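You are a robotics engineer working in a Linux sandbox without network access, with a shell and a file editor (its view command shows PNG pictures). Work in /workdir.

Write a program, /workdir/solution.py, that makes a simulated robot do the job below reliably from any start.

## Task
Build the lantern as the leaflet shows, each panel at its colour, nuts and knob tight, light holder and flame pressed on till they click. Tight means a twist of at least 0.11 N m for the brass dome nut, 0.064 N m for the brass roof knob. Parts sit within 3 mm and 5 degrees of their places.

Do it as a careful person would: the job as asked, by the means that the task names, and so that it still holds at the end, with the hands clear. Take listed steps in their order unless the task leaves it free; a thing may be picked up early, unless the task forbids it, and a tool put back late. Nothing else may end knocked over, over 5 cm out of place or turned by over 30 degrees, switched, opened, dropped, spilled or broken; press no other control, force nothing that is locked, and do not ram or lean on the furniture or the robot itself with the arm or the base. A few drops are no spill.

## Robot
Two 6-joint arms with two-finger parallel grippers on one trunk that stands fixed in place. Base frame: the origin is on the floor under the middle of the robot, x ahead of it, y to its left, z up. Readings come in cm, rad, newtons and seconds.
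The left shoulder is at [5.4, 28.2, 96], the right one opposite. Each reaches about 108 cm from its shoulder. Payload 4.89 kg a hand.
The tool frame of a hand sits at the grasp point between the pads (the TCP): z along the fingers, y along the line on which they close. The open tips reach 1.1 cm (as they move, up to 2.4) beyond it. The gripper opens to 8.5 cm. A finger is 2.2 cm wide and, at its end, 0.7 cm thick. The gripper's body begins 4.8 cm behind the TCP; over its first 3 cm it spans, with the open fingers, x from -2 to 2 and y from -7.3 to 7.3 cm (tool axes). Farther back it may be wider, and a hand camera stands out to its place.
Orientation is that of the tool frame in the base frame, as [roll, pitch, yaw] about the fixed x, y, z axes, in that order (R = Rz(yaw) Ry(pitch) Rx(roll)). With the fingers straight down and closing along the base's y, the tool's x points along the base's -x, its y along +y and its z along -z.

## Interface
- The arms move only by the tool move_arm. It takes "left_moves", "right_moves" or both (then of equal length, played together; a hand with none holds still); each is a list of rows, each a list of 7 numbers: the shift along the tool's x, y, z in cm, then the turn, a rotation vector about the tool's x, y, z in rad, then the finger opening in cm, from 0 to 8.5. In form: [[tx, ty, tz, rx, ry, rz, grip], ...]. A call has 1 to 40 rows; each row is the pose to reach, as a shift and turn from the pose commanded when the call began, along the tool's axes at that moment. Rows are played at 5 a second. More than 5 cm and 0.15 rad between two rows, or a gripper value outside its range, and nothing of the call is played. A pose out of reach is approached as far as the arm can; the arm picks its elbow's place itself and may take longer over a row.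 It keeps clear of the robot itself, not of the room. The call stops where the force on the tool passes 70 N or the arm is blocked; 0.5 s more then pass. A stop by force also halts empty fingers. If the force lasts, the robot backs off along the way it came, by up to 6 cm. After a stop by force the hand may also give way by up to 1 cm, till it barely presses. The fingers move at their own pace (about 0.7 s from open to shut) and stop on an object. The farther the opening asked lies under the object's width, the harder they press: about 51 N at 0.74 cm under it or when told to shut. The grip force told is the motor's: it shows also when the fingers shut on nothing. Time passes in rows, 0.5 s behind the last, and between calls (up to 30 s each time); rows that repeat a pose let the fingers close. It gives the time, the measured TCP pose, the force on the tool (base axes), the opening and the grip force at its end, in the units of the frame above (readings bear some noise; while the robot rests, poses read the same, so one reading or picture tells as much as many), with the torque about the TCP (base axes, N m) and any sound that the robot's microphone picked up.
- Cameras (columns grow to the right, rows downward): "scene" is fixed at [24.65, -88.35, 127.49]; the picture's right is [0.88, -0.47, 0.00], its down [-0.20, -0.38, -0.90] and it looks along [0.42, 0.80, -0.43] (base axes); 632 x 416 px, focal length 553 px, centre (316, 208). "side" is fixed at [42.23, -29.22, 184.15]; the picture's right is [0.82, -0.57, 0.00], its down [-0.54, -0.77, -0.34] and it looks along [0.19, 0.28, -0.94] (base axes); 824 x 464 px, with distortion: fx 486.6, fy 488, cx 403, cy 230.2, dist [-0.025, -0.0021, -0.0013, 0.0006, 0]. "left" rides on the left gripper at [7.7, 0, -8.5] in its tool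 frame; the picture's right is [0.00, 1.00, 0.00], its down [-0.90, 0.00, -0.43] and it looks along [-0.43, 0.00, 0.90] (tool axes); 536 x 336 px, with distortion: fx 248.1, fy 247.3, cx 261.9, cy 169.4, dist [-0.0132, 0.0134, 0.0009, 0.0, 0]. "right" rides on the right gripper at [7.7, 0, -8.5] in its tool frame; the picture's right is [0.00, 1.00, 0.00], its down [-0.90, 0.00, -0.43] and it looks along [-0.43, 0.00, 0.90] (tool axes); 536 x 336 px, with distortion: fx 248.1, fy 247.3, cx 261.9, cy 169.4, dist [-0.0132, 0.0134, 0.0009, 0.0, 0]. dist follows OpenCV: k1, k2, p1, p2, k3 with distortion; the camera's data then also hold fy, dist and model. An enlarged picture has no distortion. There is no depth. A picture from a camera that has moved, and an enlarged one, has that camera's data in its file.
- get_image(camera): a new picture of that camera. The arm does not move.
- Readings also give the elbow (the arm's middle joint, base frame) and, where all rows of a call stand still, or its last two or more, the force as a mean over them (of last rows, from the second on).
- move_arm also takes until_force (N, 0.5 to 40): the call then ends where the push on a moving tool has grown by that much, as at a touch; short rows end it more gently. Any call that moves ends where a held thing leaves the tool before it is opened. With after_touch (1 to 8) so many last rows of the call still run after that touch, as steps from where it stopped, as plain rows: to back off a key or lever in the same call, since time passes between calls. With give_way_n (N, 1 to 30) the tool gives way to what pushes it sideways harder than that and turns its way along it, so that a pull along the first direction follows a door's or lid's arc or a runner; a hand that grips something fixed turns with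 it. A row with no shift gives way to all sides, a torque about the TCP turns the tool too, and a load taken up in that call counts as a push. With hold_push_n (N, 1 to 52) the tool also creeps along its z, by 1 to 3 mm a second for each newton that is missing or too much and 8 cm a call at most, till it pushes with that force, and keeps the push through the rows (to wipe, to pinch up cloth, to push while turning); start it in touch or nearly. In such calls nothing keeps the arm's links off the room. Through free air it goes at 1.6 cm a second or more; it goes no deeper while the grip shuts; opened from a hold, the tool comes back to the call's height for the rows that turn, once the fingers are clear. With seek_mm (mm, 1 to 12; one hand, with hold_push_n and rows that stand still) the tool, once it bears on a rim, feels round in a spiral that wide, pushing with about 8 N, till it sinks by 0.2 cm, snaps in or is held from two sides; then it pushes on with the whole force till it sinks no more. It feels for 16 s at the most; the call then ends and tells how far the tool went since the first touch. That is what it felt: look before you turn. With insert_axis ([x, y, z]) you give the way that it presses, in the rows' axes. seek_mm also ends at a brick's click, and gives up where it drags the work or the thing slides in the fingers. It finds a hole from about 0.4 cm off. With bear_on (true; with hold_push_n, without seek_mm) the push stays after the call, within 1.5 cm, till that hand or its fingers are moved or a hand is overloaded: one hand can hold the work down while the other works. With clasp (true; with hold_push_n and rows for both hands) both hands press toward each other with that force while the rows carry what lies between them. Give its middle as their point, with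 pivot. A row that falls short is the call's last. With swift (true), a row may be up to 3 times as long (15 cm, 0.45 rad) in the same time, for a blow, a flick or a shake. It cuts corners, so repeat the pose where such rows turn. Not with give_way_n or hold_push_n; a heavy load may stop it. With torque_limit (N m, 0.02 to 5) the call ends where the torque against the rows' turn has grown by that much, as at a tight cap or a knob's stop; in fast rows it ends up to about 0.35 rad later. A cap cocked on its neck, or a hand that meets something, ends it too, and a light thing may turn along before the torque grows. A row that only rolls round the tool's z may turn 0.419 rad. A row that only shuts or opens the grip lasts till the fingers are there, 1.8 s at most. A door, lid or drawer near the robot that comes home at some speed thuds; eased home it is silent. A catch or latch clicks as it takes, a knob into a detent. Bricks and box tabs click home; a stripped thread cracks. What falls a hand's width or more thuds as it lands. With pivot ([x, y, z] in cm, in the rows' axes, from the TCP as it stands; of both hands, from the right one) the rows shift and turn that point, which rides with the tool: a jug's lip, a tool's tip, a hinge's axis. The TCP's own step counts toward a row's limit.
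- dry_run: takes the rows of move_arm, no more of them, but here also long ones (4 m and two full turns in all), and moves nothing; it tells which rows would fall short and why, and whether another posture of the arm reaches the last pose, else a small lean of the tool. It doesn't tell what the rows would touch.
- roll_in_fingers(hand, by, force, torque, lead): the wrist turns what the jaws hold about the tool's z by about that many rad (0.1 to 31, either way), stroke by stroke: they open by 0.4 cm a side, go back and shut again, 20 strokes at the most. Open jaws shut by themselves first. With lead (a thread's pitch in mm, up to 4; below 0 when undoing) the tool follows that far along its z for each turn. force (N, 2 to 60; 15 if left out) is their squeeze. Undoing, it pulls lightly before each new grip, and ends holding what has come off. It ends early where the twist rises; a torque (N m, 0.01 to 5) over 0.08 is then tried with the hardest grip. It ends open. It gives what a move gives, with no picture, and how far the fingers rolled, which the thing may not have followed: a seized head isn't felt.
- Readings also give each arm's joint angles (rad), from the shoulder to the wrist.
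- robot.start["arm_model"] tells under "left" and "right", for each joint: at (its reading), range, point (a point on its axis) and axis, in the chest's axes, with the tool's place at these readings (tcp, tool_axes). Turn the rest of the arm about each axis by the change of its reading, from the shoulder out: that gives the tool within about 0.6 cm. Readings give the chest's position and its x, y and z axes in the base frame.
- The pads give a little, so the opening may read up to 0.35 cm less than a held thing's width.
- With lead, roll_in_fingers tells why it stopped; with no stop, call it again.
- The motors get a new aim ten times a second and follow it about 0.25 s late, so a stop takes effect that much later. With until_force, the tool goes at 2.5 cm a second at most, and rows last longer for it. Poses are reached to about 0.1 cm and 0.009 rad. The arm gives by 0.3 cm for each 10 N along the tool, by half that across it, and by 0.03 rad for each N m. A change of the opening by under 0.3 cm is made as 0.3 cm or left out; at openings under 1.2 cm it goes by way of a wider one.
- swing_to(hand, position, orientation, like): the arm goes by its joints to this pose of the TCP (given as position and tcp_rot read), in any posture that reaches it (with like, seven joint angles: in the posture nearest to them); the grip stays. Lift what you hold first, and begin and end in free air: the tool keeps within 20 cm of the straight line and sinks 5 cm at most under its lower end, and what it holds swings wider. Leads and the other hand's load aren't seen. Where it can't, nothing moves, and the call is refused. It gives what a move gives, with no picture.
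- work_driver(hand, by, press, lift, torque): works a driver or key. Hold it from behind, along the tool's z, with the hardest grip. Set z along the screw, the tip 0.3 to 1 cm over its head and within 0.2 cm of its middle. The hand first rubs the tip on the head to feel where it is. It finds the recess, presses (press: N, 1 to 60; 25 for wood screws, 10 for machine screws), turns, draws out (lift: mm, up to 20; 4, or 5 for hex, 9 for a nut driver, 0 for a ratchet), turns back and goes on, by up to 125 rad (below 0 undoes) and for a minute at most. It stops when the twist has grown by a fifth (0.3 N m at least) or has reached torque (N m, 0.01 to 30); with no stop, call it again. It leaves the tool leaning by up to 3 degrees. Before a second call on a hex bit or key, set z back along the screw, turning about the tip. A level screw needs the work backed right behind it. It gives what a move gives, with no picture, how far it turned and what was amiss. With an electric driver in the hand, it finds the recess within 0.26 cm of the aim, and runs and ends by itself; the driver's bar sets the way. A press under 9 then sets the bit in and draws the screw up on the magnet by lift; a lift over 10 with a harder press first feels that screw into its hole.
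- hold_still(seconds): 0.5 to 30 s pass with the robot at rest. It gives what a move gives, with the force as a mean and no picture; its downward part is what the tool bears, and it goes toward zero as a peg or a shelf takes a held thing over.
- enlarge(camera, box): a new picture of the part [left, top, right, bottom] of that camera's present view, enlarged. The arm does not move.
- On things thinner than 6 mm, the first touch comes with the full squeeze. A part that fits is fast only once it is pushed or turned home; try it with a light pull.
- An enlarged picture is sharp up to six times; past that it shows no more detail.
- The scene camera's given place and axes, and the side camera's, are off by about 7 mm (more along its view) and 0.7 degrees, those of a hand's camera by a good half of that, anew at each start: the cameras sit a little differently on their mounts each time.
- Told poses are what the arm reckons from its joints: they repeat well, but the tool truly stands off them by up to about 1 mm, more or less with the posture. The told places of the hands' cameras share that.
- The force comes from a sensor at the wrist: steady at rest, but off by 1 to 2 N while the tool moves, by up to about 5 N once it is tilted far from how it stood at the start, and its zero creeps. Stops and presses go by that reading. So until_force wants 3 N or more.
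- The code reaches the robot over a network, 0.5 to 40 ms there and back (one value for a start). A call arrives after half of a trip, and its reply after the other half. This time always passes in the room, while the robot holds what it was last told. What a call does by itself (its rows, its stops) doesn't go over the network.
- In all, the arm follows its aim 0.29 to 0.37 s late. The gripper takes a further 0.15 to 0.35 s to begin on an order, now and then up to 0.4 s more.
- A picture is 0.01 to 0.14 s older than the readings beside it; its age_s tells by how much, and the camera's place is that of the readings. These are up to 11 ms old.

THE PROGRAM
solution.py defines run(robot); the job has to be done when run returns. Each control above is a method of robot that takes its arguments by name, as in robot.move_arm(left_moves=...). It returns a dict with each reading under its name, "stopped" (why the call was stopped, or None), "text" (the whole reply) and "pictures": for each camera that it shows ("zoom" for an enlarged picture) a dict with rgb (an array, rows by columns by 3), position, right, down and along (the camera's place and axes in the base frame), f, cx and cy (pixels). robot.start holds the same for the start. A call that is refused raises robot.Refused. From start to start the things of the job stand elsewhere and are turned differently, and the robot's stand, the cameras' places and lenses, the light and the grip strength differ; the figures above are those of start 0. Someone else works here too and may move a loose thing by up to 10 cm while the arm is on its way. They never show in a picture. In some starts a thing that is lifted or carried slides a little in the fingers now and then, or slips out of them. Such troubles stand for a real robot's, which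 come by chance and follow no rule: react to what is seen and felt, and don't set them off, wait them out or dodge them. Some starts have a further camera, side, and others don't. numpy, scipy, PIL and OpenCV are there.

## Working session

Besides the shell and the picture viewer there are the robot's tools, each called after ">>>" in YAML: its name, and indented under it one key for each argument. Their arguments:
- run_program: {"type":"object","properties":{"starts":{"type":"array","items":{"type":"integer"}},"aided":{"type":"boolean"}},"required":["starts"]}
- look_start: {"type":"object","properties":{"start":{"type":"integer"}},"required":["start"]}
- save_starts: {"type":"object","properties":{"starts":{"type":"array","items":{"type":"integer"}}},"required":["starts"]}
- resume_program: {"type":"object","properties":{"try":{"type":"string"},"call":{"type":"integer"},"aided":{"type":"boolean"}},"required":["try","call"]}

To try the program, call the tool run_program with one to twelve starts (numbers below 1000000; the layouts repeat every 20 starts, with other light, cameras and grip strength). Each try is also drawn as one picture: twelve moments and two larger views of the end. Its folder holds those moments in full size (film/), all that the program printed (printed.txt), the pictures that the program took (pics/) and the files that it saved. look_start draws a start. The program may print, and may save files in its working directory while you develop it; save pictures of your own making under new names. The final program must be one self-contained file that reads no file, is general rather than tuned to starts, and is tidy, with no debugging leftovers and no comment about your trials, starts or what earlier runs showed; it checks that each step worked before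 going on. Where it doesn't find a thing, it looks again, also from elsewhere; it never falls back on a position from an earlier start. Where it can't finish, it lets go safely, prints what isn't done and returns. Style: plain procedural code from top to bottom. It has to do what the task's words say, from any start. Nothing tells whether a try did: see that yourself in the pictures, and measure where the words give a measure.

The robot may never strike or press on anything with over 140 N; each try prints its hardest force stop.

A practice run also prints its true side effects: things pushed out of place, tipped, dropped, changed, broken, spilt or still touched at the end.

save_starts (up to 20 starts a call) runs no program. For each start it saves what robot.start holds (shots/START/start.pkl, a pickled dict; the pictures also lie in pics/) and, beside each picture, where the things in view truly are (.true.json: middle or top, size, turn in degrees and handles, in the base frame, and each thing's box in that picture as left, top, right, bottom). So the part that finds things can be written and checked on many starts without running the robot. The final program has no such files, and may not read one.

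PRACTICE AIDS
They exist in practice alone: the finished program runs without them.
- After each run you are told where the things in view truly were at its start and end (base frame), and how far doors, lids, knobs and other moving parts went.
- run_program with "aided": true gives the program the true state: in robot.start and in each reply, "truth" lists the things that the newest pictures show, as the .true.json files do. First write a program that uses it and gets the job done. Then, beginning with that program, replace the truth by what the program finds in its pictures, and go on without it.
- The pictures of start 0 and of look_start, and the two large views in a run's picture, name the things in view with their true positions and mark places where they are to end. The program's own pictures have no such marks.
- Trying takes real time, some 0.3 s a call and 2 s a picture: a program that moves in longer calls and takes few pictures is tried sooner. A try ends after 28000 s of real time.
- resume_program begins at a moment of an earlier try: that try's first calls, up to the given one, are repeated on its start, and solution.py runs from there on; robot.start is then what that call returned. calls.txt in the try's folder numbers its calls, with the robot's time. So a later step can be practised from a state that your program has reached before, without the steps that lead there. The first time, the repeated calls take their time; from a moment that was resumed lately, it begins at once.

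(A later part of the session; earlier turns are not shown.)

>>> run_program:
  starts: [0,2,4,5,9,10,11,12,1,6,3,8]

```text
start 0: the program ran to its end; ended at 1450 s after 689 calls; force stops 0; side effects: ln panel wave is still touched; picture: runs/032_start0/film.png
truly, at the start (base frame, cm): lantern base middle [74.2, -12.2, 81.9], turned -93.0 degrees; grooved corner post middle [64.6, 19.3, 80.6], turned -84.0 degrees; yellow sun panel middle [75.8, 30.4, 80.5], turned -84.0 degrees; grooved corner post middle [65.2, 12.3, 80.6], turned 6.0 degrees; green leaf panel middle [62.2, 29.1, 80.5], turned -84.0 degrees; grooved corner post middle [73.5, 20.1, 80.6], turned 96.0 degrees; blue wave panel middle [82.5, 31.1, 80.5], turned -84.0 degrees; grooved corner post middle [74.2, 13.2, 80.6], turned -84.0 degrees; pink heart panel middle [69.0, 29.7, 80.5], turned -84.0 degrees; battery tea light middle [69.5, -37.5, 76.1], turned -92.0 degrees; lantern top frame middle [81.4, -33.8, 76.1], turned -92.0 degrees; lantern roof middle [81.0, -48.3, 77.0], turned -92.0 degrees; brass dome nut middle [61.2, -21.6, 74.9], turned -169.0 degrees; brass dome nut middle [62.9, -33.3, 75.5], turned -92.0 degrees; brass dome nut middle [62.7, -38.3, 75.5], turned -92.0 degrees; brass dome nut middle [67.7, -43.1, 75.5], turned -150.0 degrees
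truly, at the end (base frame, cm): lantern base middle [74.2, -12.2, 81.9], turned -93.0 degrees; grooved corner post middle [78.9, -17.4, 81.8], turned 87.0 degrees; yellow sun panel middle [77.8, 32.2, 80.5], turned -82.0 degrees; grooved corner post middle [68.9, -17.0, 81.8], turned -3.0 degrees; green leaf panel middle [64.3, 30.3, 80.5], turned -82.0 degrees; grooved corner post middle [79.4, -7.5, 81.8], turned 177.0 degrees; blue wave panel middle [85.9, 16.3, 80.1], turned -93.0 degrees; grooved corner post middle [69.4, -7.0, 81.8], turned -93.0 degrees; pink heart panel middle [71.0, 31.2, 80.5], turned -82.0 degrees; battery tea light middle [69.5, -37.5, 76.1], turned -92.0 degrees; lantern top frame middle [81.4, -33.8, 76.1], turned -92.0 degrees; lantern roof middle [81.0, -48.3, 77.0], turned -92.0 degrees; brass dome nut middle [61.2, -21.6, 74.9], turned -169.0 degrees; brass dome nut middle [62.9, -33.3, 75.5], turned -92.0 degrees; brass dome nut middle [62.7, -38.3, 75.5], turned -92.0 degrees; brass dome nut middle [67.7, -43.1, 75.5], turned -150.0 degrees
TIME UP
calls 689 cpu 95 real 1891

start 2: the program ran to its end; ended at 1450 s after 668 calls; force stops 0; side effects: none; picture: runs/032_start2/film.png
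truly, at the start (base frame, cm): lantern base middle [76.2, -16.1, 81.9], turned -88.0 degrees; grooved corner post middle [64.5, 15.2, 80.6], turned -96.0 degrees; yellow sun panel middle [77.6, 23.9, 80.5], turned -96.0 degrees; grooved corner post middle [63.8, 8.2, 80.6], turned -6.0 degrees; green leaf panel middle [64.1, 25.3, 80.5], turned -96.0 degrees; grooved corner post middle [73.4, 14.3, 80.6], turned 84.0 degrees; blue wave panel middle [84.4, 23.3, 80.5], turned -96.0 degrees; grooved corner post middle [72.8, 7.3, 80.6], turned -96.0 degrees; pink heart panel middle [70.9, 24.6, 80.5], turned -96.0 degrees; battery tea light middle [69.2, -41.2, 76.1], turned -86.0 degrees; lantern top frame middle [80.7, -36.3, 76.1], turned -86.0 degrees; lantern roof middle [84.1, -50.9, 77.0], turned -111.0 degrees; brass dome nut middle [61.8, -32.7, 75.5], turned -86.0 degrees; brass dome nut middle [59.8, -39.3, 75.5], turned 94.0 degrees; brass dome nut middle [64.4, -40.9, 75.5], turned -114.0 degrees; brass dome nut middle [67.5, -45.9, 75.5], turned 99.0 degrees
truly, at the end (base frame, cm): lantern base middle [76.2, -16.2, 81.9], turned -88.0 degrees; grooved corner post middle [81.4, -20.9, 81.8], turned 92.0 degrees; yellow sun panel middle [76.0, 27.5, 80.5], turned -88.0 degrees; grooved corner post middle [71.4, -21.3, 81.8], turned -1.0 degrees; green leaf panel middle [62.4, 27.1, 80.5], turned -88.0 degrees; grooved corner post middle [81.0, -11.0, 81.8], turned -178.0 degrees; blue wave panel middle [79.9, 14.4, 74.7], turned 96.0 degrees; grooved corner post middle [71.1, -11.3, 81.8], turned -88.0 degrees; pink heart panel middle [69.2, 27.3, 80.5], turned -88.0 degrees; battery tea light middle [69.2, -41.2, 76.1], turned -86.0 degrees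; lantern top frame middle [80.7, -36.3, 76.1], turned -86.0 degrees; lantern roof middle [84.1, -50.9, 77.0], turned -111.0 degrees; brass dome nut middle [61.8, -32.7, 75.5], turned -86.0 degrees; brass dome nut middle [59.8, -39.3, 75.5], turned 94.0 degrees; brass dome nut middle [64.4, -40.9, 75.5], turned -114.0 degrees; brass dome nut middle [67.5, -45.9, 75.5], turned 99.0 degrees
TIME UP
calls 668 cpu 148 real 1860

start 4: the program ran to its end; ended at 1450 s after 672 calls; force stops 0; side effects: none; picture: runs/032_start4/film.png
truly, at the start (base frame, cm): lantern base middle [71.9, -16.5, 81.9], turned -93.0 degrees; grooved corner post middle [61.5, 13.6, 80.6], turned -89.0 degrees; yellow sun panel middle [73.5, 23.8, 80.5], turned -89.0 degrees; grooved corner post middle [61.6, 6.6, 80.6], turned 1.0 degrees; green leaf panel middle [59.9, 23.5, 80.5], turned -89.0 degrees; grooved corner post middle [70.5, 13.8, 80.6], turned 91.0 degrees; blue wave panel middle [80.3, 24.0, 80.5], turned -89.0 degrees; grooved corner post middle [70.6, 6.8, 80.6], turned -89.0 degrees; pink heart panel middle [66.7, 23.7, 80.5], turned -89.0 degrees; battery tea light middle [64.8, -40.8, 76.1], turned -86.0 degrees; lantern top frame middle [76.3, -35.9, 76.1], turned -86.0 degrees; lantern roof middle [77.3, -50.4, 77.0], turned -86.0 degrees; brass dome nut middle [59.0, -30.0, 75.5], turned 20.0 degrees; brass dome nut middle [58.2, -39.8, 75.5], turned 27.0 degrees; brass dome nut middle [57.9, -44.4, 75.5], turned -173.0 degrees; brass dome nut middle [61.4, -49.4, 75.5], turned -40.0 degrees
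truly, at the end (base frame, cm): lantern base middle [71.8, -16.8, 81.9], turned -93.0 degrees; grooved corner post middle [67.1, -11.5, 81.8], turned -93.0 degrees; yellow sun panel middle [75.7, 27.4, 80.5], turned -86.0 degrees; grooved corner post middle [66.6, -21.5, 81.8], turned -3.0 degrees; green leaf panel middle [62.2, 26.3, 80.5], turned -86.0 degrees; grooved corner post middle [77.1, -12.1, 81.8], turned 177.0 degrees; blue wave panel middle [80.4, 11.3, 74.7], turned 86.0 degrees; grooved corner post middle [76.6, -22.0, 81.8], turned 87.0 degrees; pink heart panel middle [68.9, 26.9, 80.5], turned -86.0 degrees; battery tea light middle [64.8, -40.8, 76.1], turned -86.0 degrees; lantern top frame middle [76.3, -35.9, 76.1], turned -86.0 degrees; lantern roof middle [77.3, -50.4, 77.0], turned -86.0 degrees; brass dome nut middle [59.0, -30.0, 75.5], turned 20.0 degrees; brass dome nut middle [58.2, -39.8, 75.5], turned 27.0 degrees; brass dome nut middle [57.9, -44.4, 75.5], turned -173.0 degrees; brass dome nut middle [61.4, -49.4, 75.5], turned -40.0 degrees
TIME UP
calls 672 cpu 126 real 1830

start 5: the program ran to its end; ended at 1450 s after 644 calls; force stops 0; side effects: none; picture: runs/032_start5/film.png
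truly, at the start (base frame, cm): lantern base middle [75.3, -20.9, 81.9], turned -86.0 degrees; grooved corner post middle [63.4, 7.5, 80.6], turned -89.0 degrees; yellow sun panel middle [75.4, 17.8, 80.5], turned -89.0 degrees; grooved corner post middle [63.5, 0.5, 80.6], turned 1.0 degrees; green leaf panel middle [61.8, 17.5, 80.5], turned -89.0 degrees; grooved corner post middle [72.4, 7.7, 80.6], turned 91.0 degrees; blue wave panel middle [82.2, 17.9, 80.5], turned -89.0 degrees; grooved corner post middle [72.5, 0.7, 80.6], turned -89.0 degrees; pink heart panel middle [68.6, 17.6, 80.5], turned -89.0 degrees; battery tea light middle [71.3, -44.9, 76.1], turned -91.0 degrees; lantern top frame middle [83.1, -41.1, 76.1], turned -91.0 degrees; lantern roof middle [87.5, -53.8, 77.0], turned 87.0 degrees; brass dome nut middle [63.6, -37.0, 75.5], turned -173.0 degrees; brass dome nut middle [64.6, -40.8, 75.5], turned -91.0 degrees; brass dome nut middle [66.5, -49.9, 75.5], turned 58.0 degrees; brass dome nut middle [61.8, -52.0, 75.5], turned 13.0 degrees
truly, at the end (base frame, cm): lantern base middle [75.3, -20.8, 81.9], turned -86.0 degrees; grooved corner post middle [80.6, -25.4, 81.8], turned 94.0 degrees; yellow sun panel middle [76.7, 17.8, 80.5], turned -87.0 degrees; grooved corner post middle [70.0, -16.2, 81.8], turned -86.0 degrees; green leaf panel middle [63.6, 17.2, 80.5], turned -87.0 degrees; grooved corner post middle [79.9, -15.5, 81.8], turned -176.0 degrees; blue wave panel middle [81.5, 4.8, 74.7], turned 2.0 degrees; grooved corner post middle [70.7, -26.2, 81.8], turned 4.0 degrees; pink heart panel middle [70.4, 17.5, 80.5], turned -87.0 degrees; battery tea light middle [71.3, -44.9, 76.1], turned -91.0 degrees; lantern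 top frame middle [83.1, -41.1, 76.1], turned -91.0 degrees; lantern roof middle [87.5, -53.8, 77.0], turned 87.0 degrees; brass dome nut middle [63.6, -37.0, 75.5], turned -173.0 degrees; brass dome nut middle [64.6, -40.8, 75.5], turned -91.0 degrees; brass dome nut middle [66.5, -49.9, 75.5], turned 58.0 degrees; brass dome nut middle [61.8, -52.0, 75.5], turned 13.0 degrees
Trying again at 715 s, as the fingers did not close on the blue.
Trying again at 788 s, as the blue slipped out of the fingers.
Trying again at 863 s, as the fingers did not close on the blue.
Trying again at 924 s, as the blue lies where no hand can take it.
Trying again at 991 s, as the fingers did not close on the blue.
Trying again at 1063 s, as the fingers did not close on the blue.
Trying again at 1108 s, as the blue lies where no hand can take it.
Trying again at 1169 s, as the fingers did not close on the blue.
Trying again at 1234 s, as the fingers did not close on the blue.
Trying again at 1279 s, as the blue lies where no hand can take it.
TIME UP
calls 644 cpu 186 real 1740

start 9: the program ran to its end; ended at 1462 s after 739 calls; force stops 0; side effects: none; picture: runs/032_start9/film.png
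truly, at the start (base frame, cm): lantern base middle [75.9, -3.2, 81.9], turned -79.0 degrees; grooved corner post middle [66.7, 27.6, 80.6], turned -89.0 degrees; yellow sun panel middle [78.7, 37.8, 80.5], turned -89.0 degrees; grooved corner post middle [66.8, 20.6, 80.6], turned 1.0 degrees; green leaf panel middle [65.1, 37.6, 80.5], turned -89.0 degrees; grooved corner post middle [75.7, 27.8, 80.6], turned 91.0 degrees; blue wave panel middle [85.5, 38.0, 80.5], turned -89.0 degrees; grooved corner post middle [75.8, 20.8, 80.6], turned -89.0 degrees; pink heart panel middle [71.9, 37.7, 80.5], turned -89.0 degrees; battery tea light middle [67.9, -26.0, 76.1], turned -37.0 degrees; lantern top frame middle [81.6, -23.5, 76.1], turned -90.0 degrees; lantern roof middle [79.3, -36.7, 77.0], turned -93.0 degrees; brass dome nut middle [63.1, -18.5, 75.5], turned -90.0 degrees; brass dome nut middle [63.1, -23.5, 75.5], turned -90.0 degrees; brass dome nut middle [63.1, -28.5, 75.5], turned -90.0 degrees; brass dome nut middle [60.6, -33.2, 75.5], turned -111.0 degrees
truly, at the end (base frame, cm): lantern base middle [75.9, -3.3, 81.9], turned -79.0 degrees; grooved corner post middle [81.8, -7.1, 81.8], turned 102.0 degrees; yellow sun panel middle [80.8, 11.6, 74.1], turned 177.0 degrees; grooved corner post middle [72.0, -9.1, 81.8], turned 12.0 degrees; green leaf panel middle [63.7, 4.9, 74.1], turned 171.0 degrees; grooved corner post middle [64.9, -37.2, 80.6], turned 90.0 degrees; blue wave panel middle [84.2, 23.4, 75.0], turned 162.0 degrees; grooved corner post middle [70.0, 0.6, 81.8], turned -79.0 degrees; pink heart panel middle [71.8, 8.1, 75.5], turned 153.0 degrees; battery tea light middle [67.9, -26.0, 76.1], turned -37.0 degrees; lantern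 top frame middle [81.6, -23.5, 76.1], turned -90.0 degrees; lantern roof middle [79.3, -36.7, 77.0], turned -93.0 degrees; brass dome nut middle [63.1, -18.5, 75.5], turned -90.0 degrees; brass dome nut middle [63.1, -23.5, 75.5], turned -90.0 degrees; brass dome nut middle [63.1, -28.5, 75.5], turned -90.0 degrees; brass dome nut middle [60.6, -33.2, 75.5], turned -111.0 degrees
Trying again at 164 s, as the post has slid in the fingers.
Trying again at 954 s, as the fingers did not close on the blue.
Trying again at 1019 s, as the fingers did not close on the blue.
Trying again at 1069 s, as the blue lies where no hand can take it.
Trying again at 1127 s, as the fingers did not close on the blue.
Trying again at 1186 s, as the fingers did not close on the blue.
Trying again at 1237 s, as the blue lies where no hand can take it.
Trying again at 1300 s, as the fingers did not close on the blue.
TIME UP
calls 739 cpu 186 real 1735

start 10: the program ran to its end; ended at 1452 s after 711 calls; force stops 0; side effects: none; picture: runs/032_start10/film.png
truly, at the start (base frame, cm): lantern base middle [69.9, -3.2, 81.9], turned -91.0 degrees; grooved corner post middle [60.5, 28.7, 80.6], turned -88.0 degrees; yellow sun panel middle [72.5, 39.0, 80.5], turned -88.0 degrees; grooved corner post middle [60.7, 21.7, 80.6], turned 2.0 degrees; green leaf panel middle [58.9, 38.6, 80.5], turned -88.0 degrees; grooved corner post middle [69.5, 28.9, 80.6], turned 92.0 degrees; blue wave panel middle [79.3, 39.2, 80.5], turned -88.0 degrees; grooved corner post middle [69.7, 21.9, 80.6], turned -88.0 degrees; pink heart panel middle [65.7, 38.8, 80.5], turned -88.0 degrees; battery tea light middle [62.8, -27.0, 76.1], turned -91.0 degrees; lantern top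 frame middle [76.2, -21.4, 76.1], turned 102.0 degrees; lantern roof middle [74.3, -37.7, 77.0], turned -91.0 degrees; brass dome nut middle [56.3, -17.8, 75.5], turned -91.0 degrees; brass dome nut middle [56.2, -22.8, 75.5], turned -91.0 degrees; brass dome nut middle [56.0, -27.8, 75.5], turned -91.0 degrees; brass dome nut middle [55.9, -32.8, 75.5], turned -91.0 degrees
truly, at the end (base frame, cm): lantern base middle [69.8, -3.3, 81.9], turned -91.0 degrees; grooved corner post middle [74.7, -8.3, 81.8], turned 90.0 degrees; yellow sun panel middle [62.1, 56.6, 80.5], turned -63.0 degrees; grooved corner post middle [64.7, -8.3, 81.8], turned -1.0 degrees; green leaf panel middle [50.4, 49.6, 80.5], turned -63.0 degrees; grooved corner post middle [74.8, 1.6, 81.8], turned 179.0 degrees; blue wave panel middle [70.6, 50.8, 74.7], turned 112.0 degrees; grooved corner post middle [64.8, 1.7, 81.8], turned -90.0 degrees; pink heart panel middle [56.4, 52.7, 80.5], turned -63.0 degrees; battery tea light middle [62.8, -27.0, 76.1], turned -91.0 degrees; lantern top frame middle [76.2, -21.4, 76.1], turned 102.0 degrees; lantern roof middle [74.3, -37.7, 77.0], turned -91.0 degrees; brass dome nut middle [56.3, -17.8, 75.5], turned -91.0 degrees; brass dome nut middle [56.2, -22.8, 75.5], turned -91.0 degrees; brass dome nut middle [56.0, -27.8, 75.5], turned -91.0 degrees; brass dome nut middle [55.9, -32.8, 75.5], turned -91.0 degrees
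TIME UP
calls 711 cpu 129 real 1863

start 11: the program ran to its end; ended at 1454 s after 701 calls; force stops 0; side effects: none; picture: runs/032_start11/film.png
truly, at the start (base frame, cm): lantern base middle [72.0, -8.7, 81.9], turned -89.0 degrees; grooved corner post middle [58.9, 23.4, 80.6], turned -90.0 degrees; yellow sun panel middle [71.1, 33.4, 80.5], turned -90.0 degrees; grooved corner post middle [58.9, 16.4, 80.6], turned 0.0 degrees; green leaf panel middle [57.5, 33.4, 80.5], turned -90.0 degrees; grooved corner post middle [67.9, 23.4, 80.6], turned 90.0 degrees; blue wave panel middle [77.9, 33.4, 80.5], turned -90.0 degrees; grooved corner post middle [67.9, 16.4, 80.6], turned -90.0 degrees; pink heart panel middle [64.3, 33.4, 80.5], turned -90.0 degrees; battery tea light middle [64.0, -30.8, 76.1], turned -91.0 degrees; lantern top frame middle [75.8, -26.9, 76.1], turned -91.0 degrees; lantern roof middle [74.7, -41.9, 77.0], turned -157.0 degrees; brass dome nut middle [58.6, -19.7, 75.5], turned 59.0 degrees; brass dome nut middle [57.3, -26.7, 75.5], turned -91.0 degrees; brass dome nut middle [57.3, -31.7, 75.5], turned -91.0 degrees; brass dome nut middle [57.2, -36.7, 75.5], turned -91.0 degrees
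truly, at the end (base frame, cm): lantern base middle [72.0, -8.8, 81.9], turned -89.0 degrees; grooved corner post middle [77.1, -13.6, 81.8], turned 91.0 degrees; yellow sun panel middle [74.9, 25.9, 80.5], turned -103.0 degrees; grooved corner post middle [67.1, -13.8, 81.8], turned 1.0 degrees; green leaf panel middle [61.6, 28.8, 80.5], turned -103.0 degrees; grooved corner post middle [76.9, -3.7, 81.8], turned -179.0 degrees; blue wave panel middle [75.6, 10.9, 74.7], turned -103.0 degrees; grooved corner post middle [66.9, -3.8, 81.8], turned -89.0 degrees; pink heart panel middle [68.2, 27.4, 80.5], turned -103.0 degrees; battery tea light middle [64.0, -30.8, 76.1], turned -91.0 degrees; lantern top frame middle [75.8, -26.9, 76.1], turned -91.0 degrees; lantern roof middle [74.7, -41.9, 77.0], turned -157.0 degrees; brass dome nut middle [58.6, -19.7, 75.5], turned 59.0 degrees; brass dome nut middle [57.3, -26.7, 75.5], turned -91.0 degrees; brass dome nut middle [57.3, -31.7, 75.5], turned -91.0 degrees; brass dome nut middle [57.2, -36.7, 75.5], turned -91.0 degrees
TIME UP
calls 701 cpu 116 real 1669

start 12: the program ran to its end; ended at 1451 s after 687 calls; force stops 0; side effects: none; picture: runs/032_start12/film.png
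truly, at the start (base frame, cm): lantern base middle [76.8, -16.4, 81.9], turned -94.0 degrees; grooved corner post middle [64.9, 14.8, 80.6], turned -98.0 degrees; yellow sun panel middle [78.3, 23.1, 80.5], turned -98.0 degrees; grooved corner post middle [63.9, 7.9, 80.6], turned -8.0 degrees; green leaf panel middle [64.8, 24.9, 80.5], turned -98.0 degrees; grooved corner post middle [73.8, 13.6, 80.6], turned 82.0 degrees; blue wave panel middle [85.1, 22.2, 80.5], turned -98.0 degrees; grooved corner post middle [72.8, 6.7, 80.6], turned -98.0 degrees; pink heart panel middle [71.6, 24.0, 80.5], turned -98.0 degrees; battery tea light middle [67.2, -40.0, 76.1], turned -174.0 degrees; lantern top frame middle [80.4, -36.4, 76.1], turned -93.0 degrees; lantern roof middle [79.5, -50.9, 77.0], turned -93.0 degrees; brass dome nut middle [62.2, -30.3, 75.5], turned -93.0 degrees; brass dome nut middle [61.9, -35.3, 75.5], turned -93.0 degrees; brass dome nut middle [60.4, -44.8, 75.5], turned -165.0 degrees; brass dome nut middle [65.0, -48.0, 75.5], turned 123.0 degrees
truly, at the end (base frame, cm): lantern base middle [76.7, -16.3, 81.9], turned -94.0 degrees; grooved corner post middle [81.3, -21.6, 81.8], turned 86.0 degrees; yellow sun panel middle [78.1, 24.6, 80.5], turned -97.0 degrees; grooved corner post middle [71.4, -21.0, 81.8], turned -4.0 degrees; green leaf panel middle [64.6, 26.3, 80.5], turned -98.0 degrees; grooved corner post middle [81.9, -11.7, 81.8], turned 176.0 degrees; blue wave panel middle [81.0, 6.9, 74.7], turned -98.0 degrees; grooved corner post middle [72.0, -11.1, 81.8], turned -92.0 degrees; pink heart panel middle [71.4, 25.5, 80.5], turned -98.0 degrees; battery tea light middle [67.2, -40.0, 76.1], turned -174.0 degrees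; lantern top frame middle [80.4, -36.4, 76.1], turned -93.0 degrees; lantern roof middle [79.5, -50.9, 77.0], turned -93.0 degrees; brass dome nut middle [62.2, -30.3, 75.5], turned -93.0 degrees; brass dome nut middle [61.9, -35.3, 75.5], turned -93.0 degrees; brass dome nut middle [60.4, -44.8, 75.5], turned -165.0 degrees; brass dome nut middle [65.0, -48.0, 75.5], turned 123.0 degrees
TIME UP
calls 687 cpu 104 real 1817

start 1: the program ran to its end; ended at 1450 s after 883 calls; force stops 0; side effects: none; picture: runs/032_start1/film.png
truly, at the start (base frame, cm): lantern base middle [86.2, -17.1, 81.9], turned -100.0 degrees; grooved corner post middle [75.6, 11.5, 80.6], turned -90.0 degrees; yellow sun panel middle [87.8, 21.5, 80.5], turned -90.0 degrees; grooved corner post middle [75.6, 4.5, 80.6], turned 0.0 degrees; green leaf panel middle [74.2, 21.5, 80.5], turned -90.0 degrees; grooved corner post middle [84.6, 11.5, 80.6], turned 90.0 degrees; blue wave panel middle [94.6, 21.5, 80.5], turned -90.0 degrees; grooved corner post middle [84.6, 4.5, 80.6], turned -90.0 degrees; pink heart panel middle [81.0, 21.5, 80.5], turned -90.0 degrees; battery tea light middle [77.7, -42.8, 76.1], turned -37.0 degrees; lantern top frame middle [91.2, -37.6, 76.1], turned -95.0 degrees; lantern roof middle [90.0, -52.0, 77.0], turned -95.0 degrees; brass dome nut middle [73.2, -31.1, 75.5], turned -95.0 degrees; brass dome nut middle [72.8, -36.1, 75.5], turned -95.0 degrees; brass dome nut middle [70.7, -42.1, 75.5], turned 9.0 degrees; brass dome nut middle [72.0, -46.0, 75.5], turned -95.0 degrees
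truly, at the end (base frame, cm): lantern base middle [86.2, -17.1, 81.9], turned -100.0 degrees; grooved corner post middle [75.6, 11.5, 80.6], turned -90.0 degrees; yellow sun panel middle [87.8, 21.5, 80.5], turned -90.0 degrees; grooved corner post middle [75.6, 4.5, 80.6], turned 0.0 degrees; green leaf panel middle [74.2, 21.5, 80.5], turned -90.0 degrees; grooved corner post middle [84.6, 11.5, 80.6], turned 90.0 degrees; blue wave panel middle [94.6, 21.5, 80.5], turned -90.0 degrees; grooved corner post middle [84.6, 4.5, 80.6], turned -90.0 degrees; pink heart panel middle [81.0, 21.5, 80.5], turned -90.0 degrees; battery tea light middle [77.0, -45.4, 76.1], turned -32.0 degrees; lantern top frame middle [91.3, -37.6, 76.1], turned -95.0 degrees; lantern roof middle [90.0, -52.1, 77.0], turned -95.0 degrees; brass dome nut middle [73.1, -31.4, 75.5], turned -99.0 degrees; brass dome nut middle [72.8, -36.1, 75.5], turned -95.0 degrees; brass dome nut middle [70.7, -42.1, 75.5], turned 9.0 degrees; brass dome nut middle [72.0, -46.0, 75.5], turned -95.0 degrees
Trying again at 109 s, as dropped.
Trying again at 275 s, as the holder slipped out of the fingers.
Trying again at 457 s, as dropped.
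Trying again at 546 s, as dropped.
Trying again at 854 s, as dropped.
Trying again at 931 s, as dropped.
Trying again at 1105 s, as dropped.
Trying again at 1193 s, as dropped.
Trying again at 1359 s, as dropped.
Trying again at 1445 s, as dropped.
TIME UP
calls 883 cpu 65 real 1716

start 6: the program ran to its end; ended at 1452 s after 911 calls; force stops 0; side effects: none; picture: runs/032_start6/film.png
truly, at the start (base frame, cm): lantern base middle [81.0, -12.5, 81.9], turned -90.0 degrees; grooved corner post middle [68.8, 18.7, 80.6], turned -90.0 degrees; yellow sun panel middle [81.1, 28.6, 80.5], turned -90.0 degrees; grooved corner post middle [68.8, 11.7, 80.6], turned 0.0 degrees; green leaf panel middle [67.5, 28.7, 80.5], turned -90.0 degrees; grooved corner post middle [77.8, 18.6, 80.6], turned 90.0 degrees; blue wave panel middle [87.9, 28.5, 80.5], turned -90.0 degrees; grooved corner post middle [77.8, 11.6, 80.6], turned -90.0 degrees; pink heart panel middle [74.3, 28.6, 80.5], turned -90.0 degrees; battery tea light middle [74.8, -37.5, 76.1], turned -90.0 degrees; lantern top frame middle [89.5, -30.1, 76.0], turned 86.0 degrees; lantern roof middle [88.8, -45.1, 77.0], turned -13.0 degrees; brass dome nut middle [68.1, -28.5, 75.5], turned -90.0 degrees; brass dome nut middle [65.9, -32.8, 75.5], turned -134.0 degrees; brass dome nut middle [68.1, -38.5, 75.5], turned -90.0 degrees; brass dome nut middle [68.1, -43.5, 75.5], turned -90.0 degrees
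truly, at the end (base frame, cm): lantern base middle [81.0, -12.5, 81.9], turned -90.0 degrees; grooved corner post middle [68.8, 18.7, 80.6], turned -90.0 degrees; yellow sun panel middle [81.1, 28.6, 80.5], turned -90.0 degrees; grooved corner post middle [68.8, 11.7, 80.6], turned 0.0 degrees; green leaf panel middle [67.5, 28.7, 80.5], turned -90.0 degrees; grooved corner post middle [77.8, 18.6, 80.6], turned 90.0 degrees; blue wave panel middle [87.9, 28.5, 80.5], turned -90.0 degrees; grooved corner post middle [77.8, 11.6, 80.6], turned -90.0 degrees; pink heart panel middle [74.3, 28.6, 80.5], turned -90.0 degrees; battery tea light middle [75.0, -39.9, 76.1], turned -92.0 degrees; lantern top frame middle [89.5, -30.1, 76.0], turned 86.0 degrees; lantern roof middle [88.8, -45.1, 77.0], turned -13.0 degrees; brass dome nut middle [68.0, -28.6, 75.5], turned -90.0 degrees; brass dome nut middle [65.9, -32.8, 75.5], turned -134.0 degrees; brass dome nut middle [68.1, -38.5, 75.5], turned -90.0 degrees; brass dome nut middle [68.1, -43.5, 75.5], turned -90.0 degrees
Trying again at 107 s, as dropped.
Trying again at 174 s, as the holder is no longer where it was seen.
Trying again at 257 s, as dropped.
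Trying again at 293 s, as something is in the way of the fingers at the holder.
Trying again at 351 s, as something is in the way of the fingers at the holder.
Trying again at 397 s, as dropped.
Trying again at 434 s, as the holder is no longer where it was seen.
Trying again at 463 s, as the holder is no longer where it was seen.
Trying again at 495 s, as the holder lies where no hand can take it.
Trying again at 570 s, as something is in the way of the fingers at the holder.
Trying again at 645 s, as dropped.
Trying again at 680 s, as something is in the way of the fingers at the holder.
Trying again at 761 s, as dropped.
Trying again at 917 s, as dropped.
Trying again at 1001 s, as dropped.
Trying again at 1045 s, as the holder does not sit in the fingers as it should.
Trying again at 1050 s, as the holder does not sit in the fingers as it should.
Trying again at 1190 s, as dropped.
Trying again at 1227 s, as the holder is no longer where it was seen.
Trying again at 1263 s, as the holder is no longer where it was seen.
Trying again at 1354 s, as dropped.
TIME UP
calls 911 cpu 67 real 1693

start 3: the program ran to its end; ended at 1047 s after 679 calls; force stops 0; side effects: none; picture: runs/032_start3/film.png
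truly, at the start (base frame, cm): lantern base middle [70.8, -22.2, 81.9], turned -75.0 degrees; grooved corner post middle [60.7, 8.6, 80.6], turned -94.0 degrees; yellow sun panel middle [73.7, 17.6, 80.5], turned -94.0 degrees; grooved corner post middle [60.2, 1.6, 80.6], turned -4.0 degrees; green leaf panel middle [60.1, 18.7, 80.5], turned -94.0 degrees; grooved corner post middle [69.7, 7.9, 80.6], turned 86.0 degrees; blue wave panel middle [80.5, 17.1, 80.5], turned -94.0 degrees; grooved corner post middle [69.2, 0.9, 80.6], turned -94.0 degrees; pink heart panel middle [66.9, 18.2, 80.5], turned -94.0 degrees; battery tea light middle [64.6, -47.0, 76.1], turned -88.0 degrees; lantern top frame middle [76.3, -42.5, 76.1], turned -88.0 degrees; lantern roof middle [76.8, -57.0, 77.0], turned -88.0 degrees; brass dome nut middle [58.9, -39.2, 75.5], turned 133.0 degrees; brass dome nut middle [57.8, -43.2, 75.5], turned -88.0 degrees; brass dome nut middle [58.0, -48.2, 75.5], turned -88.0 degrees; brass dome nut middle [58.2, -53.2, 75.5], turned -88.0 degrees
truly, at the end (base frame, cm): lantern base middle [70.8, -22.2, 81.9], turned -75.0 degrees; grooved corner post middle [60.7, 8.6, 80.6], turned -94.0 degrees; yellow sun panel middle [73.7, 17.6, 80.5], turned -94.0 degrees; grooved corner post middle [60.2, 1.7, 80.6], turned -4.0 degrees; green leaf panel middle [60.2, 18.7, 80.5], turned -94.0 degrees; grooved corner post middle [69.7, 7.9, 80.6], turned 86.0 degrees; blue wave panel middle [80.5, 17.1, 80.5], turned -94.0 degrees; grooved corner post middle [69.2, 1.0, 80.6], turned -94.0 degrees; pink heart panel middle [67.0, 18.2, 80.5], turned -94.0 degrees; battery tea light middle [63.5, -50.6, 76.1], turned -91.0 degrees; lantern top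 frame middle [76.3, -42.5, 76.1], turned -88.0 degrees; lantern roof middle [76.8, -57.0, 77.0], turned -88.0 degrees; brass dome nut middle [58.9, -39.2, 75.5], turned 133.0 degrees; brass dome nut middle [57.8, -43.2, 75.5], turned -88.0 degrees; brass dome nut middle [58.0, -48.2, 75.5], turned -88.0 degrees; brass dome nut middle [58.2, -53.2, 75.5], turned -88.0 degrees
Trying again at 101 s, as dropped.
Trying again at 279 s, as dropped.
Trying again at 364 s, as dropped.
Trying again at 536 s, as dropped.
Trying again at 631 s, as dropped.
Trying again at 796 s, as dropped.
Trying again at 882 s, as dropped.
Trying again at 1003 s, as row 1 steps farther than a row can; nothing moved.
Trying again at 1007 s, as the right hand did not get where it was sent.
Trying again at 1009 s, as the right hand did not get where it was sent.
Trying again at 1012 s, as the right hand did not get where it was sent.
Trying again at 1015 s, as the right hand did not get where it was sent.
Trying again at 1018 s, as the right hand did not get where it was sent.
Trying again at 1021 s, as the right hand did not get where it was sent.
Trying again at 1023 s, as the right hand did not get where it was sent.
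Trying again at 1026 s, as the right hand did not get where it was sent.
Trying again at 1029 s, as the right hand did not get where it was sent.
Trying again at 1032 s, as the right hand did not get where it was sent.
Trying again at 1035 s, as the right hand did not get where it was sent.
Trying again at 1038 s, as the right hand did not get where it was sent.
Trying again at 1040 s, as the right hand did not get where it was sent.
Trying again at 1043 s, as the right hand did not get where it was sent.
calls 679 cpu 63 real 1311

start 8: the program ran to its end; ended at 1455 s after 875 calls; force stops 0; side effects: none; picture: runs/032_start8/film.png
truly, at the start (base frame, cm): lantern base middle [82.6, -5.0, 81.9], turned -90.0 degrees; grooved corner post middle [67.8, 25.2, 80.6], turned -90.0 degrees; yellow sun panel middle [80.1, 35.1, 80.5], turned -90.0 degrees; grooved corner post middle [67.8, 18.2, 80.6], turned 0.0 degrees; green leaf panel middle [66.5, 35.2, 80.5], turned -90.0 degrees; grooved corner post middle [76.8, 25.1, 80.6], turned 90.0 degrees; blue wave panel middle [86.9, 35.1, 80.5], turned -90.0 degrees; grooved corner post middle [76.8, 18.1, 80.6], turned -90.0 degrees; pink heart panel middle [73.3, 35.2, 80.5], turned -90.0 degrees; battery tea light middle [75.6, -29.2, 76.1], turned -3.0 degrees; lantern top frame middle [86.5, -27.3, 76.1], turned -95.0 degrees; lantern roof middle [85.2, -41.8, 77.0], turned -95.0 degrees; brass dome nut middle [67.7, -18.7, 75.5], turned 70.0 degrees; brass dome nut middle [67.0, -25.7, 75.5], turned 26.0 degrees; brass dome nut middle [69.5, -29.9, 75.5], turned -142.0 degrees; brass dome nut middle [68.4, -37.8, 75.5], turned -160.0 degrees
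truly, at the end (base frame, cm): lantern base middle [82.6, -5.0, 81.9], turned -90.0 degrees; grooved corner post middle [67.8, 25.2, 80.6], turned -90.0 degrees; yellow sun panel middle [80.1, 35.1, 80.5], turned -90.0 degrees; grooved corner post middle [67.8, 18.2, 80.6], turned 0.0 degrees; green leaf panel middle [66.5, 35.2, 80.5], turned -90.0 degrees; grooved corner post middle [76.8, 25.1, 80.6], turned 90.0 degrees; blue wave panel middle [86.9, 35.1, 80.5], turned -90.0 degrees; grooved corner post middle [76.8, 18.1, 80.6], turned -90.0 degrees; pink heart panel middle [73.3, 35.2, 80.5], turned -90.0 degrees; battery tea light middle [75.7, -30.0, 76.1], turned -3.0 degrees; lantern top frame middle [86.7, -27.3, 76.1], turned -96.0 degrees; lantern roof middle [85.3, -41.8, 77.0], turned -95.0 degrees; brass dome nut middle [67.8, -18.7, 75.5], turned 70.0 degrees; brass dome nut middle [67.0, -25.7, 75.5], turned 26.0 degrees; brass dome nut middle [69.6, -29.9, 75.5], turned -142.0 degrees; brass dome nut middle [68.5, -37.9, 75.5], turned -160.0 degrees
Trying again at 107 s, as dropped.
Trying again at 289 s, as dropped.
Trying again at 378 s, as the holder slipped out of the fingers.
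Trying again at 428 s, as dropped.
Trying again at 567 s, as something is in the way of the fingers at the holder.
Trying again at 604 s, as the holder slipped out of the fingers.
Trying again at 656 s, as dropped.
Trying again at 739 s, as dropped.
Trying again at 1053 s, as dropped.
Trying again at 1139 s, as dropped.
Trying again at 1184 s, as the holder does not sit in the fingers as it should.
Trying again at 1189 s, as the holder does not sit in the fingers as it should.
Trying again at 1277 s, as the holder slipped out of the fingers.
Trying again at 1368 s, as the holder slipped out of the fingers.
Trying again at 1420 s, as dropped.
TIME UP
calls 875 cpu 79 real 1732
```

```bash
cd /workdir; for s in 0 2 4 5 9 10 11 12; do echo "== $s"; grep -hE "TRIAL|HOLD TRAY" runs/032_start$s/log.txt | cut -c1-175; done; grep -h TRIAL runs/032_start*/log.txt | awk '{k=$4" "$5; n[k]++; if($0~/=> OK/) ok[k]++} END{for(k in n) print k, ok[k]+0"/"n[k]}' | sort
```

```text
== 0
 313  598.1 HOLD TRAY None
 321  615.3 TRIAL tray v4 r z0 74.55 rest 0 along -3 | w 8.55 8.55 lat -1 tips [74.51 75.34] other 1 => FAIL the fingers did not close on the blue
 342  660.2 HOLD TRAY None
 350  675.8 TRIAL tray v2 r z0 74.59 rest 0 along -3 | w 8.55 8.55 lat -4 tips [74.56 75.6 ] other -0 => FAIL the fingers did not close on the blue
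 377  734.9 TRIAL tray v1 l z0 74.63 rest 0 along -0 | w 8.63 8.63 lat -4 tips [74.63 74.67] other -0 => OK w 8.63
 427  853.9 TRIAL tray v1 l z0 74.65 rest 1 along -0 | w 8.71 8.63 lat 1 tips [74.61 74.65] other 0 => FAIL the fingers did not close on the blue
 449  902.7 TRIAL tray v2 l z0 74.62 rest 0 along -0 | w 8.63 8.63 lat -1 tips [74.73 74.67] other -0 => OK w 8.63
 490  997.2 HOLD TRAY None
 499 1019.5 TRIAL tray v4 l z0 74.62 rest 1 along -0 | w 8.63 8.63 lat -1 tips [74.69 74.67] other 0 => OK w 8.63
 552 1141.4 TRIAL tray v2 l z0 74.63 rest 0 along -0 | w 8.63 8.63 lat -1 tips [74.72 75.05] other -0 => OK w 8.63
 602 1256.7 TRIAL tray v4 l z0 74.66 rest 0 along -3 | w 8.55 8.55 lat -5 tips [75.21 75.11] other -0 => FAIL the fingers did not close on the blue
 624 1303.6 TRIAL tray v1 l z0 75.09 rest 0 along -0 | w 8.71 8.63 lat 1 tips [74.61 74.83] other -0 => FAIL the fingers did not close on the blue
 661 1383.5 TRIAL tray v4 l z0 74.67 rest 1 along -0 | w 8.63 8.63 lat -2 tips [74.61 74.69] other 0 => OK w 8.63
== 2
 277  542.5 TRIAL tray v0 l z0 74.64 rest -1 along 0 | w 8.68 8.64 lat 1 tips [74.64 74.62] other -0 => FAIL the fingers did not close on the blue
 298  588.8 TRIAL tray v1 l z0 74.66 rest -1 along -0 | w 8.68 8.64 lat 1 tips [74.76 74.68] other 0 => FAIL the fingers did not close on the blue
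 320  638.3 TRIAL tray v2 l z0 74.63 rest -1 along -0 | w 8.64 8.64 lat -3 tips [74.75 74.67] other 0 => OK w 8.64
 385  783.0 TRIAL tray v0 l z0 74.64 rest -0 along 0 | w 8.68 8.64 lat 1 tips [74.66 74.7 ] other -0 => FAIL the fingers did not close on the blue
 411  836.6 TRIAL tray v2 l z0 74.69 rest -1 along -0 | w 8.64 8.64 lat -2 tips [74.73 74.67] other 0 => OK w 8.64
 433  892.5 HOLD TRAY None
 441  910.1 TRIAL tray v2 r z0 74.68 rest -0 along 3 | w 8.60 8.57 lat -3 tips [74.63 75.28] other -1 => FAIL the fingers did not close on the blue
 468  972.8 TRIAL tray v1 l z0 74.65 rest -1 along -0 | w 8.71 8.60 lat -1 tips [74.6  74.74] other -0 => FAIL the blue slipped out of the fingers
 483 1012.5 HOLD TRAY None
 492 1034.6 TRIAL table v4 l z0 74.29 rest -1 along -0 | w 8.57 8.57 lat -4 tips [74.83 74.83] other -0 => FAIL the blue slipped out of the fingers
 514 1092.9 HOLD TRAY [87.  23.  74.6]
 522 1110.1 TRIAL tray v3 r z0 74.68 rest -1 along 3 | w 8.57 8.57 lat -6 tips [74.66 75.35] other 26 => FAIL the blue slipped out of the fingers
 563 1212.0 TRIAL tray v1 l z0 74.62 rest -1 along -0 | w 8.64 8.64 lat -3 tips [74.8  74.62] other -1 => FAIL the fingers did not close on the blue
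 580 1248.1 HOLD TRAY None
 589 1270.2 TRIAL tray v2 r z0 74.73 rest -0 along -0 | w 8.64 8.64 lat -2 tips [74.62 74.72] other -2 => OK w 8.64
 640 1385.7 TRIAL tray v1 l z0 74.67 rest -2 along 0 | w 8.68 8.64 lat 2 tips [74.74 74.74] other -1 => FAIL the blue slipped out of the fingers
 664 1444.0 TRIAL tray v2 l z0 74.62 rest -2 along 3 | w 8.57 8.57 lat -3 tips [74.89 74.85] other -1 => FAIL the fingers did not close on the blue
== 4
 278  559.9 TRIAL tray v2 l z0 74.69 rest 0 along -0 | w 8.64 8.64 lat -3 tips [74.77 74.67] other 0 => OK w 8.64
 334  686.6 TRIAL tray v1 l z0 74.69 rest 0 along -0 | w 8.64 8.64 lat -6 tips [74.9  74.61] other -1 => OK w 8.64
 379  782.2 HOLD TRAY None
 388  804.6 TRIAL tray v4 r z0 74.58 rest -0 along -0 | w 8.64 8.64 lat -2 tips [74.66 74.62] other 0 => OK w 8.64
 432  899.7 HOLD TRAY None
 441  921.5 TRIAL tray v1 r z0 74.55 rest -0 along -0 | w 8.64 8.60 lat -0 tips [74.77 74.51] other 0 => FAIL the fingers did not close on the blue
 455  947.6 HOLD TRAY None
 464  970.2 TRIAL tray v2 r z0 74.59 rest 0 along -0 | w 8.64 8.64 lat -3 tips [74.63 74.61] other 0 => OK w 8.64
 535 1134.2 TRIAL tray v1 l z0 74.69 rest 0 along 0 | w 8.64 8.64 lat 2 tips [74.83 74.63] other -0 => FAIL the fingers did not close on the blue
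 558 1183.1 TRIAL tray v0 l z0 74.68 rest 0 along 0 | w 8.67 8.64 lat 2 tips [74.63 74.67] other 0 => FAIL the blue slipped out of the fingers
 576 1227.1 HOLD TRAY None
 585 1249.4 TRIAL tray v2 r z0 74.51 rest -0 along 0 | w 8.64 8.64 lat -3 tips [74.7 74.6] other 0 => FAIL the blue slipped out of the fingers
 608 1310.8 TRIAL tray v0 l z0 74.67 rest 0 along 3 | w 8.67 8.60 lat 1 tips [74.65 74.67] other -0 => FAIL the fingers did not close on the blue
 622 1337.4 HOLD TRAY None
 631 1359.5 TRIAL tray v2 l z0 74.65 rest 0 along 3 | w 8.57 8.57 lat -3 tips [74.88 74.84] other 0 => FAIL the fingers did not close on the blue
 645 1385.1 HOLD TRAY None
 655 1408.3 TRIAL tray v1 l z0 74.74 rest 0 along 3 | w 8.67 8.43 lat 3 tips [74.72 74.76] other -1 => FAIL the blue slipped out of the fingers
== 5
 302  638.0 TRIAL tray v1 l z0 74.63 rest -0 along -3 | w 8.60 8.60 lat 3 tips [74.69 74.55] other 1 => FAIL the fingers did not close on the blue
 334  715.0 TRIAL tray v1 l z0 74.65 rest 0 along -0 | w 8.68 8.60 lat 0 tips [74.55 74.71] other 1 => FAIL the fingers did not close on the blue
 365  788.0 TRIAL tray v2 l z0 74.71 rest 0 along 3 | w 8.57 8.40 lat -4 tips [75.1  75.06] other 1 => FAIL the blue slipped out of the fingers
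 455  991.0 TRIAL tray v0 l z0 74.68 rest -1 along 0 | w 8.68 8.60 lat 3 tips [74.72 74.58] other -0 => FAIL the fingers did not close on the blue
 487 1063.7 TRIAL tray v2 l z0 74.63 rest 0 along -0 | w 8.57 8.51 lat 0 tips [74.57 74.63] other 0 => FAIL the fingers did not close on the blue
 529 1147.4 HOLD TRAY None
 538 1169.3 TRIAL tray v1 r z0 74.65 rest -0 along -0 | w 8.71 8.60 lat 1 tips [74.79 74.81] other 0 => FAIL the fingers did not close on the blue
 561 1213.9 HOLD TRAY None
 569 1234.6 TRIAL tray v4 r z0 74.62 rest 1 along -0 | w 8.57 8.57 lat -0 tips [74.95 74.79] other -0 => FAIL the fingers did not close on the blue
== 9
== 10
 327  601.2 TRIAL tray v1 l z0 74.69 rest -0 along -0 | w 8.66 8.62 lat 3 tips [74.65 74.57] other 0 => FAIL the fingers did not close on the blue
 349  648.3 TRIAL tray v2 l z0 74.68 rest 0 along -0 | w 8.66 8.66 lat -4 tips [74.59 74.67] other 0 => OK w 8.66
 400  765.5 TRIAL tray v2 l z0 74.69 rest 0 along -0 | w 8.66 8.66 lat -3 tips [74.68 74.68] other 0 => OK w 8.66
 445  872.8 TRIAL tray v0 l z0 74.66 rest 0 along -3 | w 8.66 8.66 lat 2 tips [74.72 74.62] other 0 => FAIL the fingers did not close on the blue
 469  922.3 TRIAL tray v1 l z0 74.60 rest 0 along -0 | w 8.70 8.62 lat 5 tips [74.73 74.61] other 0 => FAIL the blue slipped out of the fingers
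 492  979.0 TRIAL tray v1 l z0 74.63 rest 1 along -3 | w 8.66 8.66 lat 3 tips [74.74 74.62] other -0 => FAIL the fingers did not close on the blue
 528 1055.3 TRIAL tray v2 l z0 74.66 rest 0 along -0 | w 8.66 8.66 lat -3 tips [74.71 74.67] other 0 => OK w 8.66
== 11
 286  574.1 TRIAL tray v2 l z0 74.69 rest 0 along -0 | w 8.64 8.64 lat -3 tips [74.62 74.74] other 0 => OK w 8.64
 329  675.5 HOLD TRAY None
 338  694.4 TRIAL tray v2 r z0 74.69 rest 0 along 0 | w 8.57 8.53 lat -2 tips [74.65 75.73] other -0 => FAIL the blue slipped out of the fingers
 380  788.1 TRIAL tray v1 l z0 74.69 rest 0 along -0 | w 8.75 8.71 lat 1 tips [74.49 74.59] other 0 => FAIL the fingers did not close on the blue
 479  990.9 TRIAL tray v0 l z0 74.74 rest -0 along -0 | w 8.68 8.64 lat 2 tips [74.85 74.73] other -0 => FAIL the fingers did not close on the blue
 669 1381.1 TRIAL tray v1 l z0 74.67 rest -0 along -0 | w 8.68 8.64 lat 4 tips [74.71 74.63] other 0 => FAIL the fingers did not close on the blue
 693 1437.1 TRIAL tray v0 l z0 74.67 rest -0 along -0 | w 8.64 8.64 lat 2 tips [74.74 74.64] other -1 => FAIL the fingers did not close on the blue
== 12
 280  545.1 HOLD TRAY None
 289  567.1 TRIAL tray v2 r z0 74.67 rest 0 along 0 | w 8.60 8.60 lat -2 tips [74.63 74.77] other -0 => OK w 8.60
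 366  737.5 HOLD TRAY None
 375  759.4 TRIAL tray v4 r z0 74.69 rest 2 along -0 | w 8.64 8.64 lat -3 tips [74.65 74.75] other 0 => OK w 8.64
 440  912.6 TRIAL tray v2 l z0 74.64 rest -0 along -0 | w 8.64 8.64 lat -5 tips [74.58 74.66] other 1 => OK w 8.64
 488 1026.9 TRIAL tray v2 l z0 74.64 rest 0 along -0 | w 8.64 8.64 lat -4 tips [74.58 74.66] other 1 => OK w 8.64
table v4 0/1
tray v0 0/8
tray v1 2/19
tray v2 14/22
tray v3 0/1
tray v4 4/7
```

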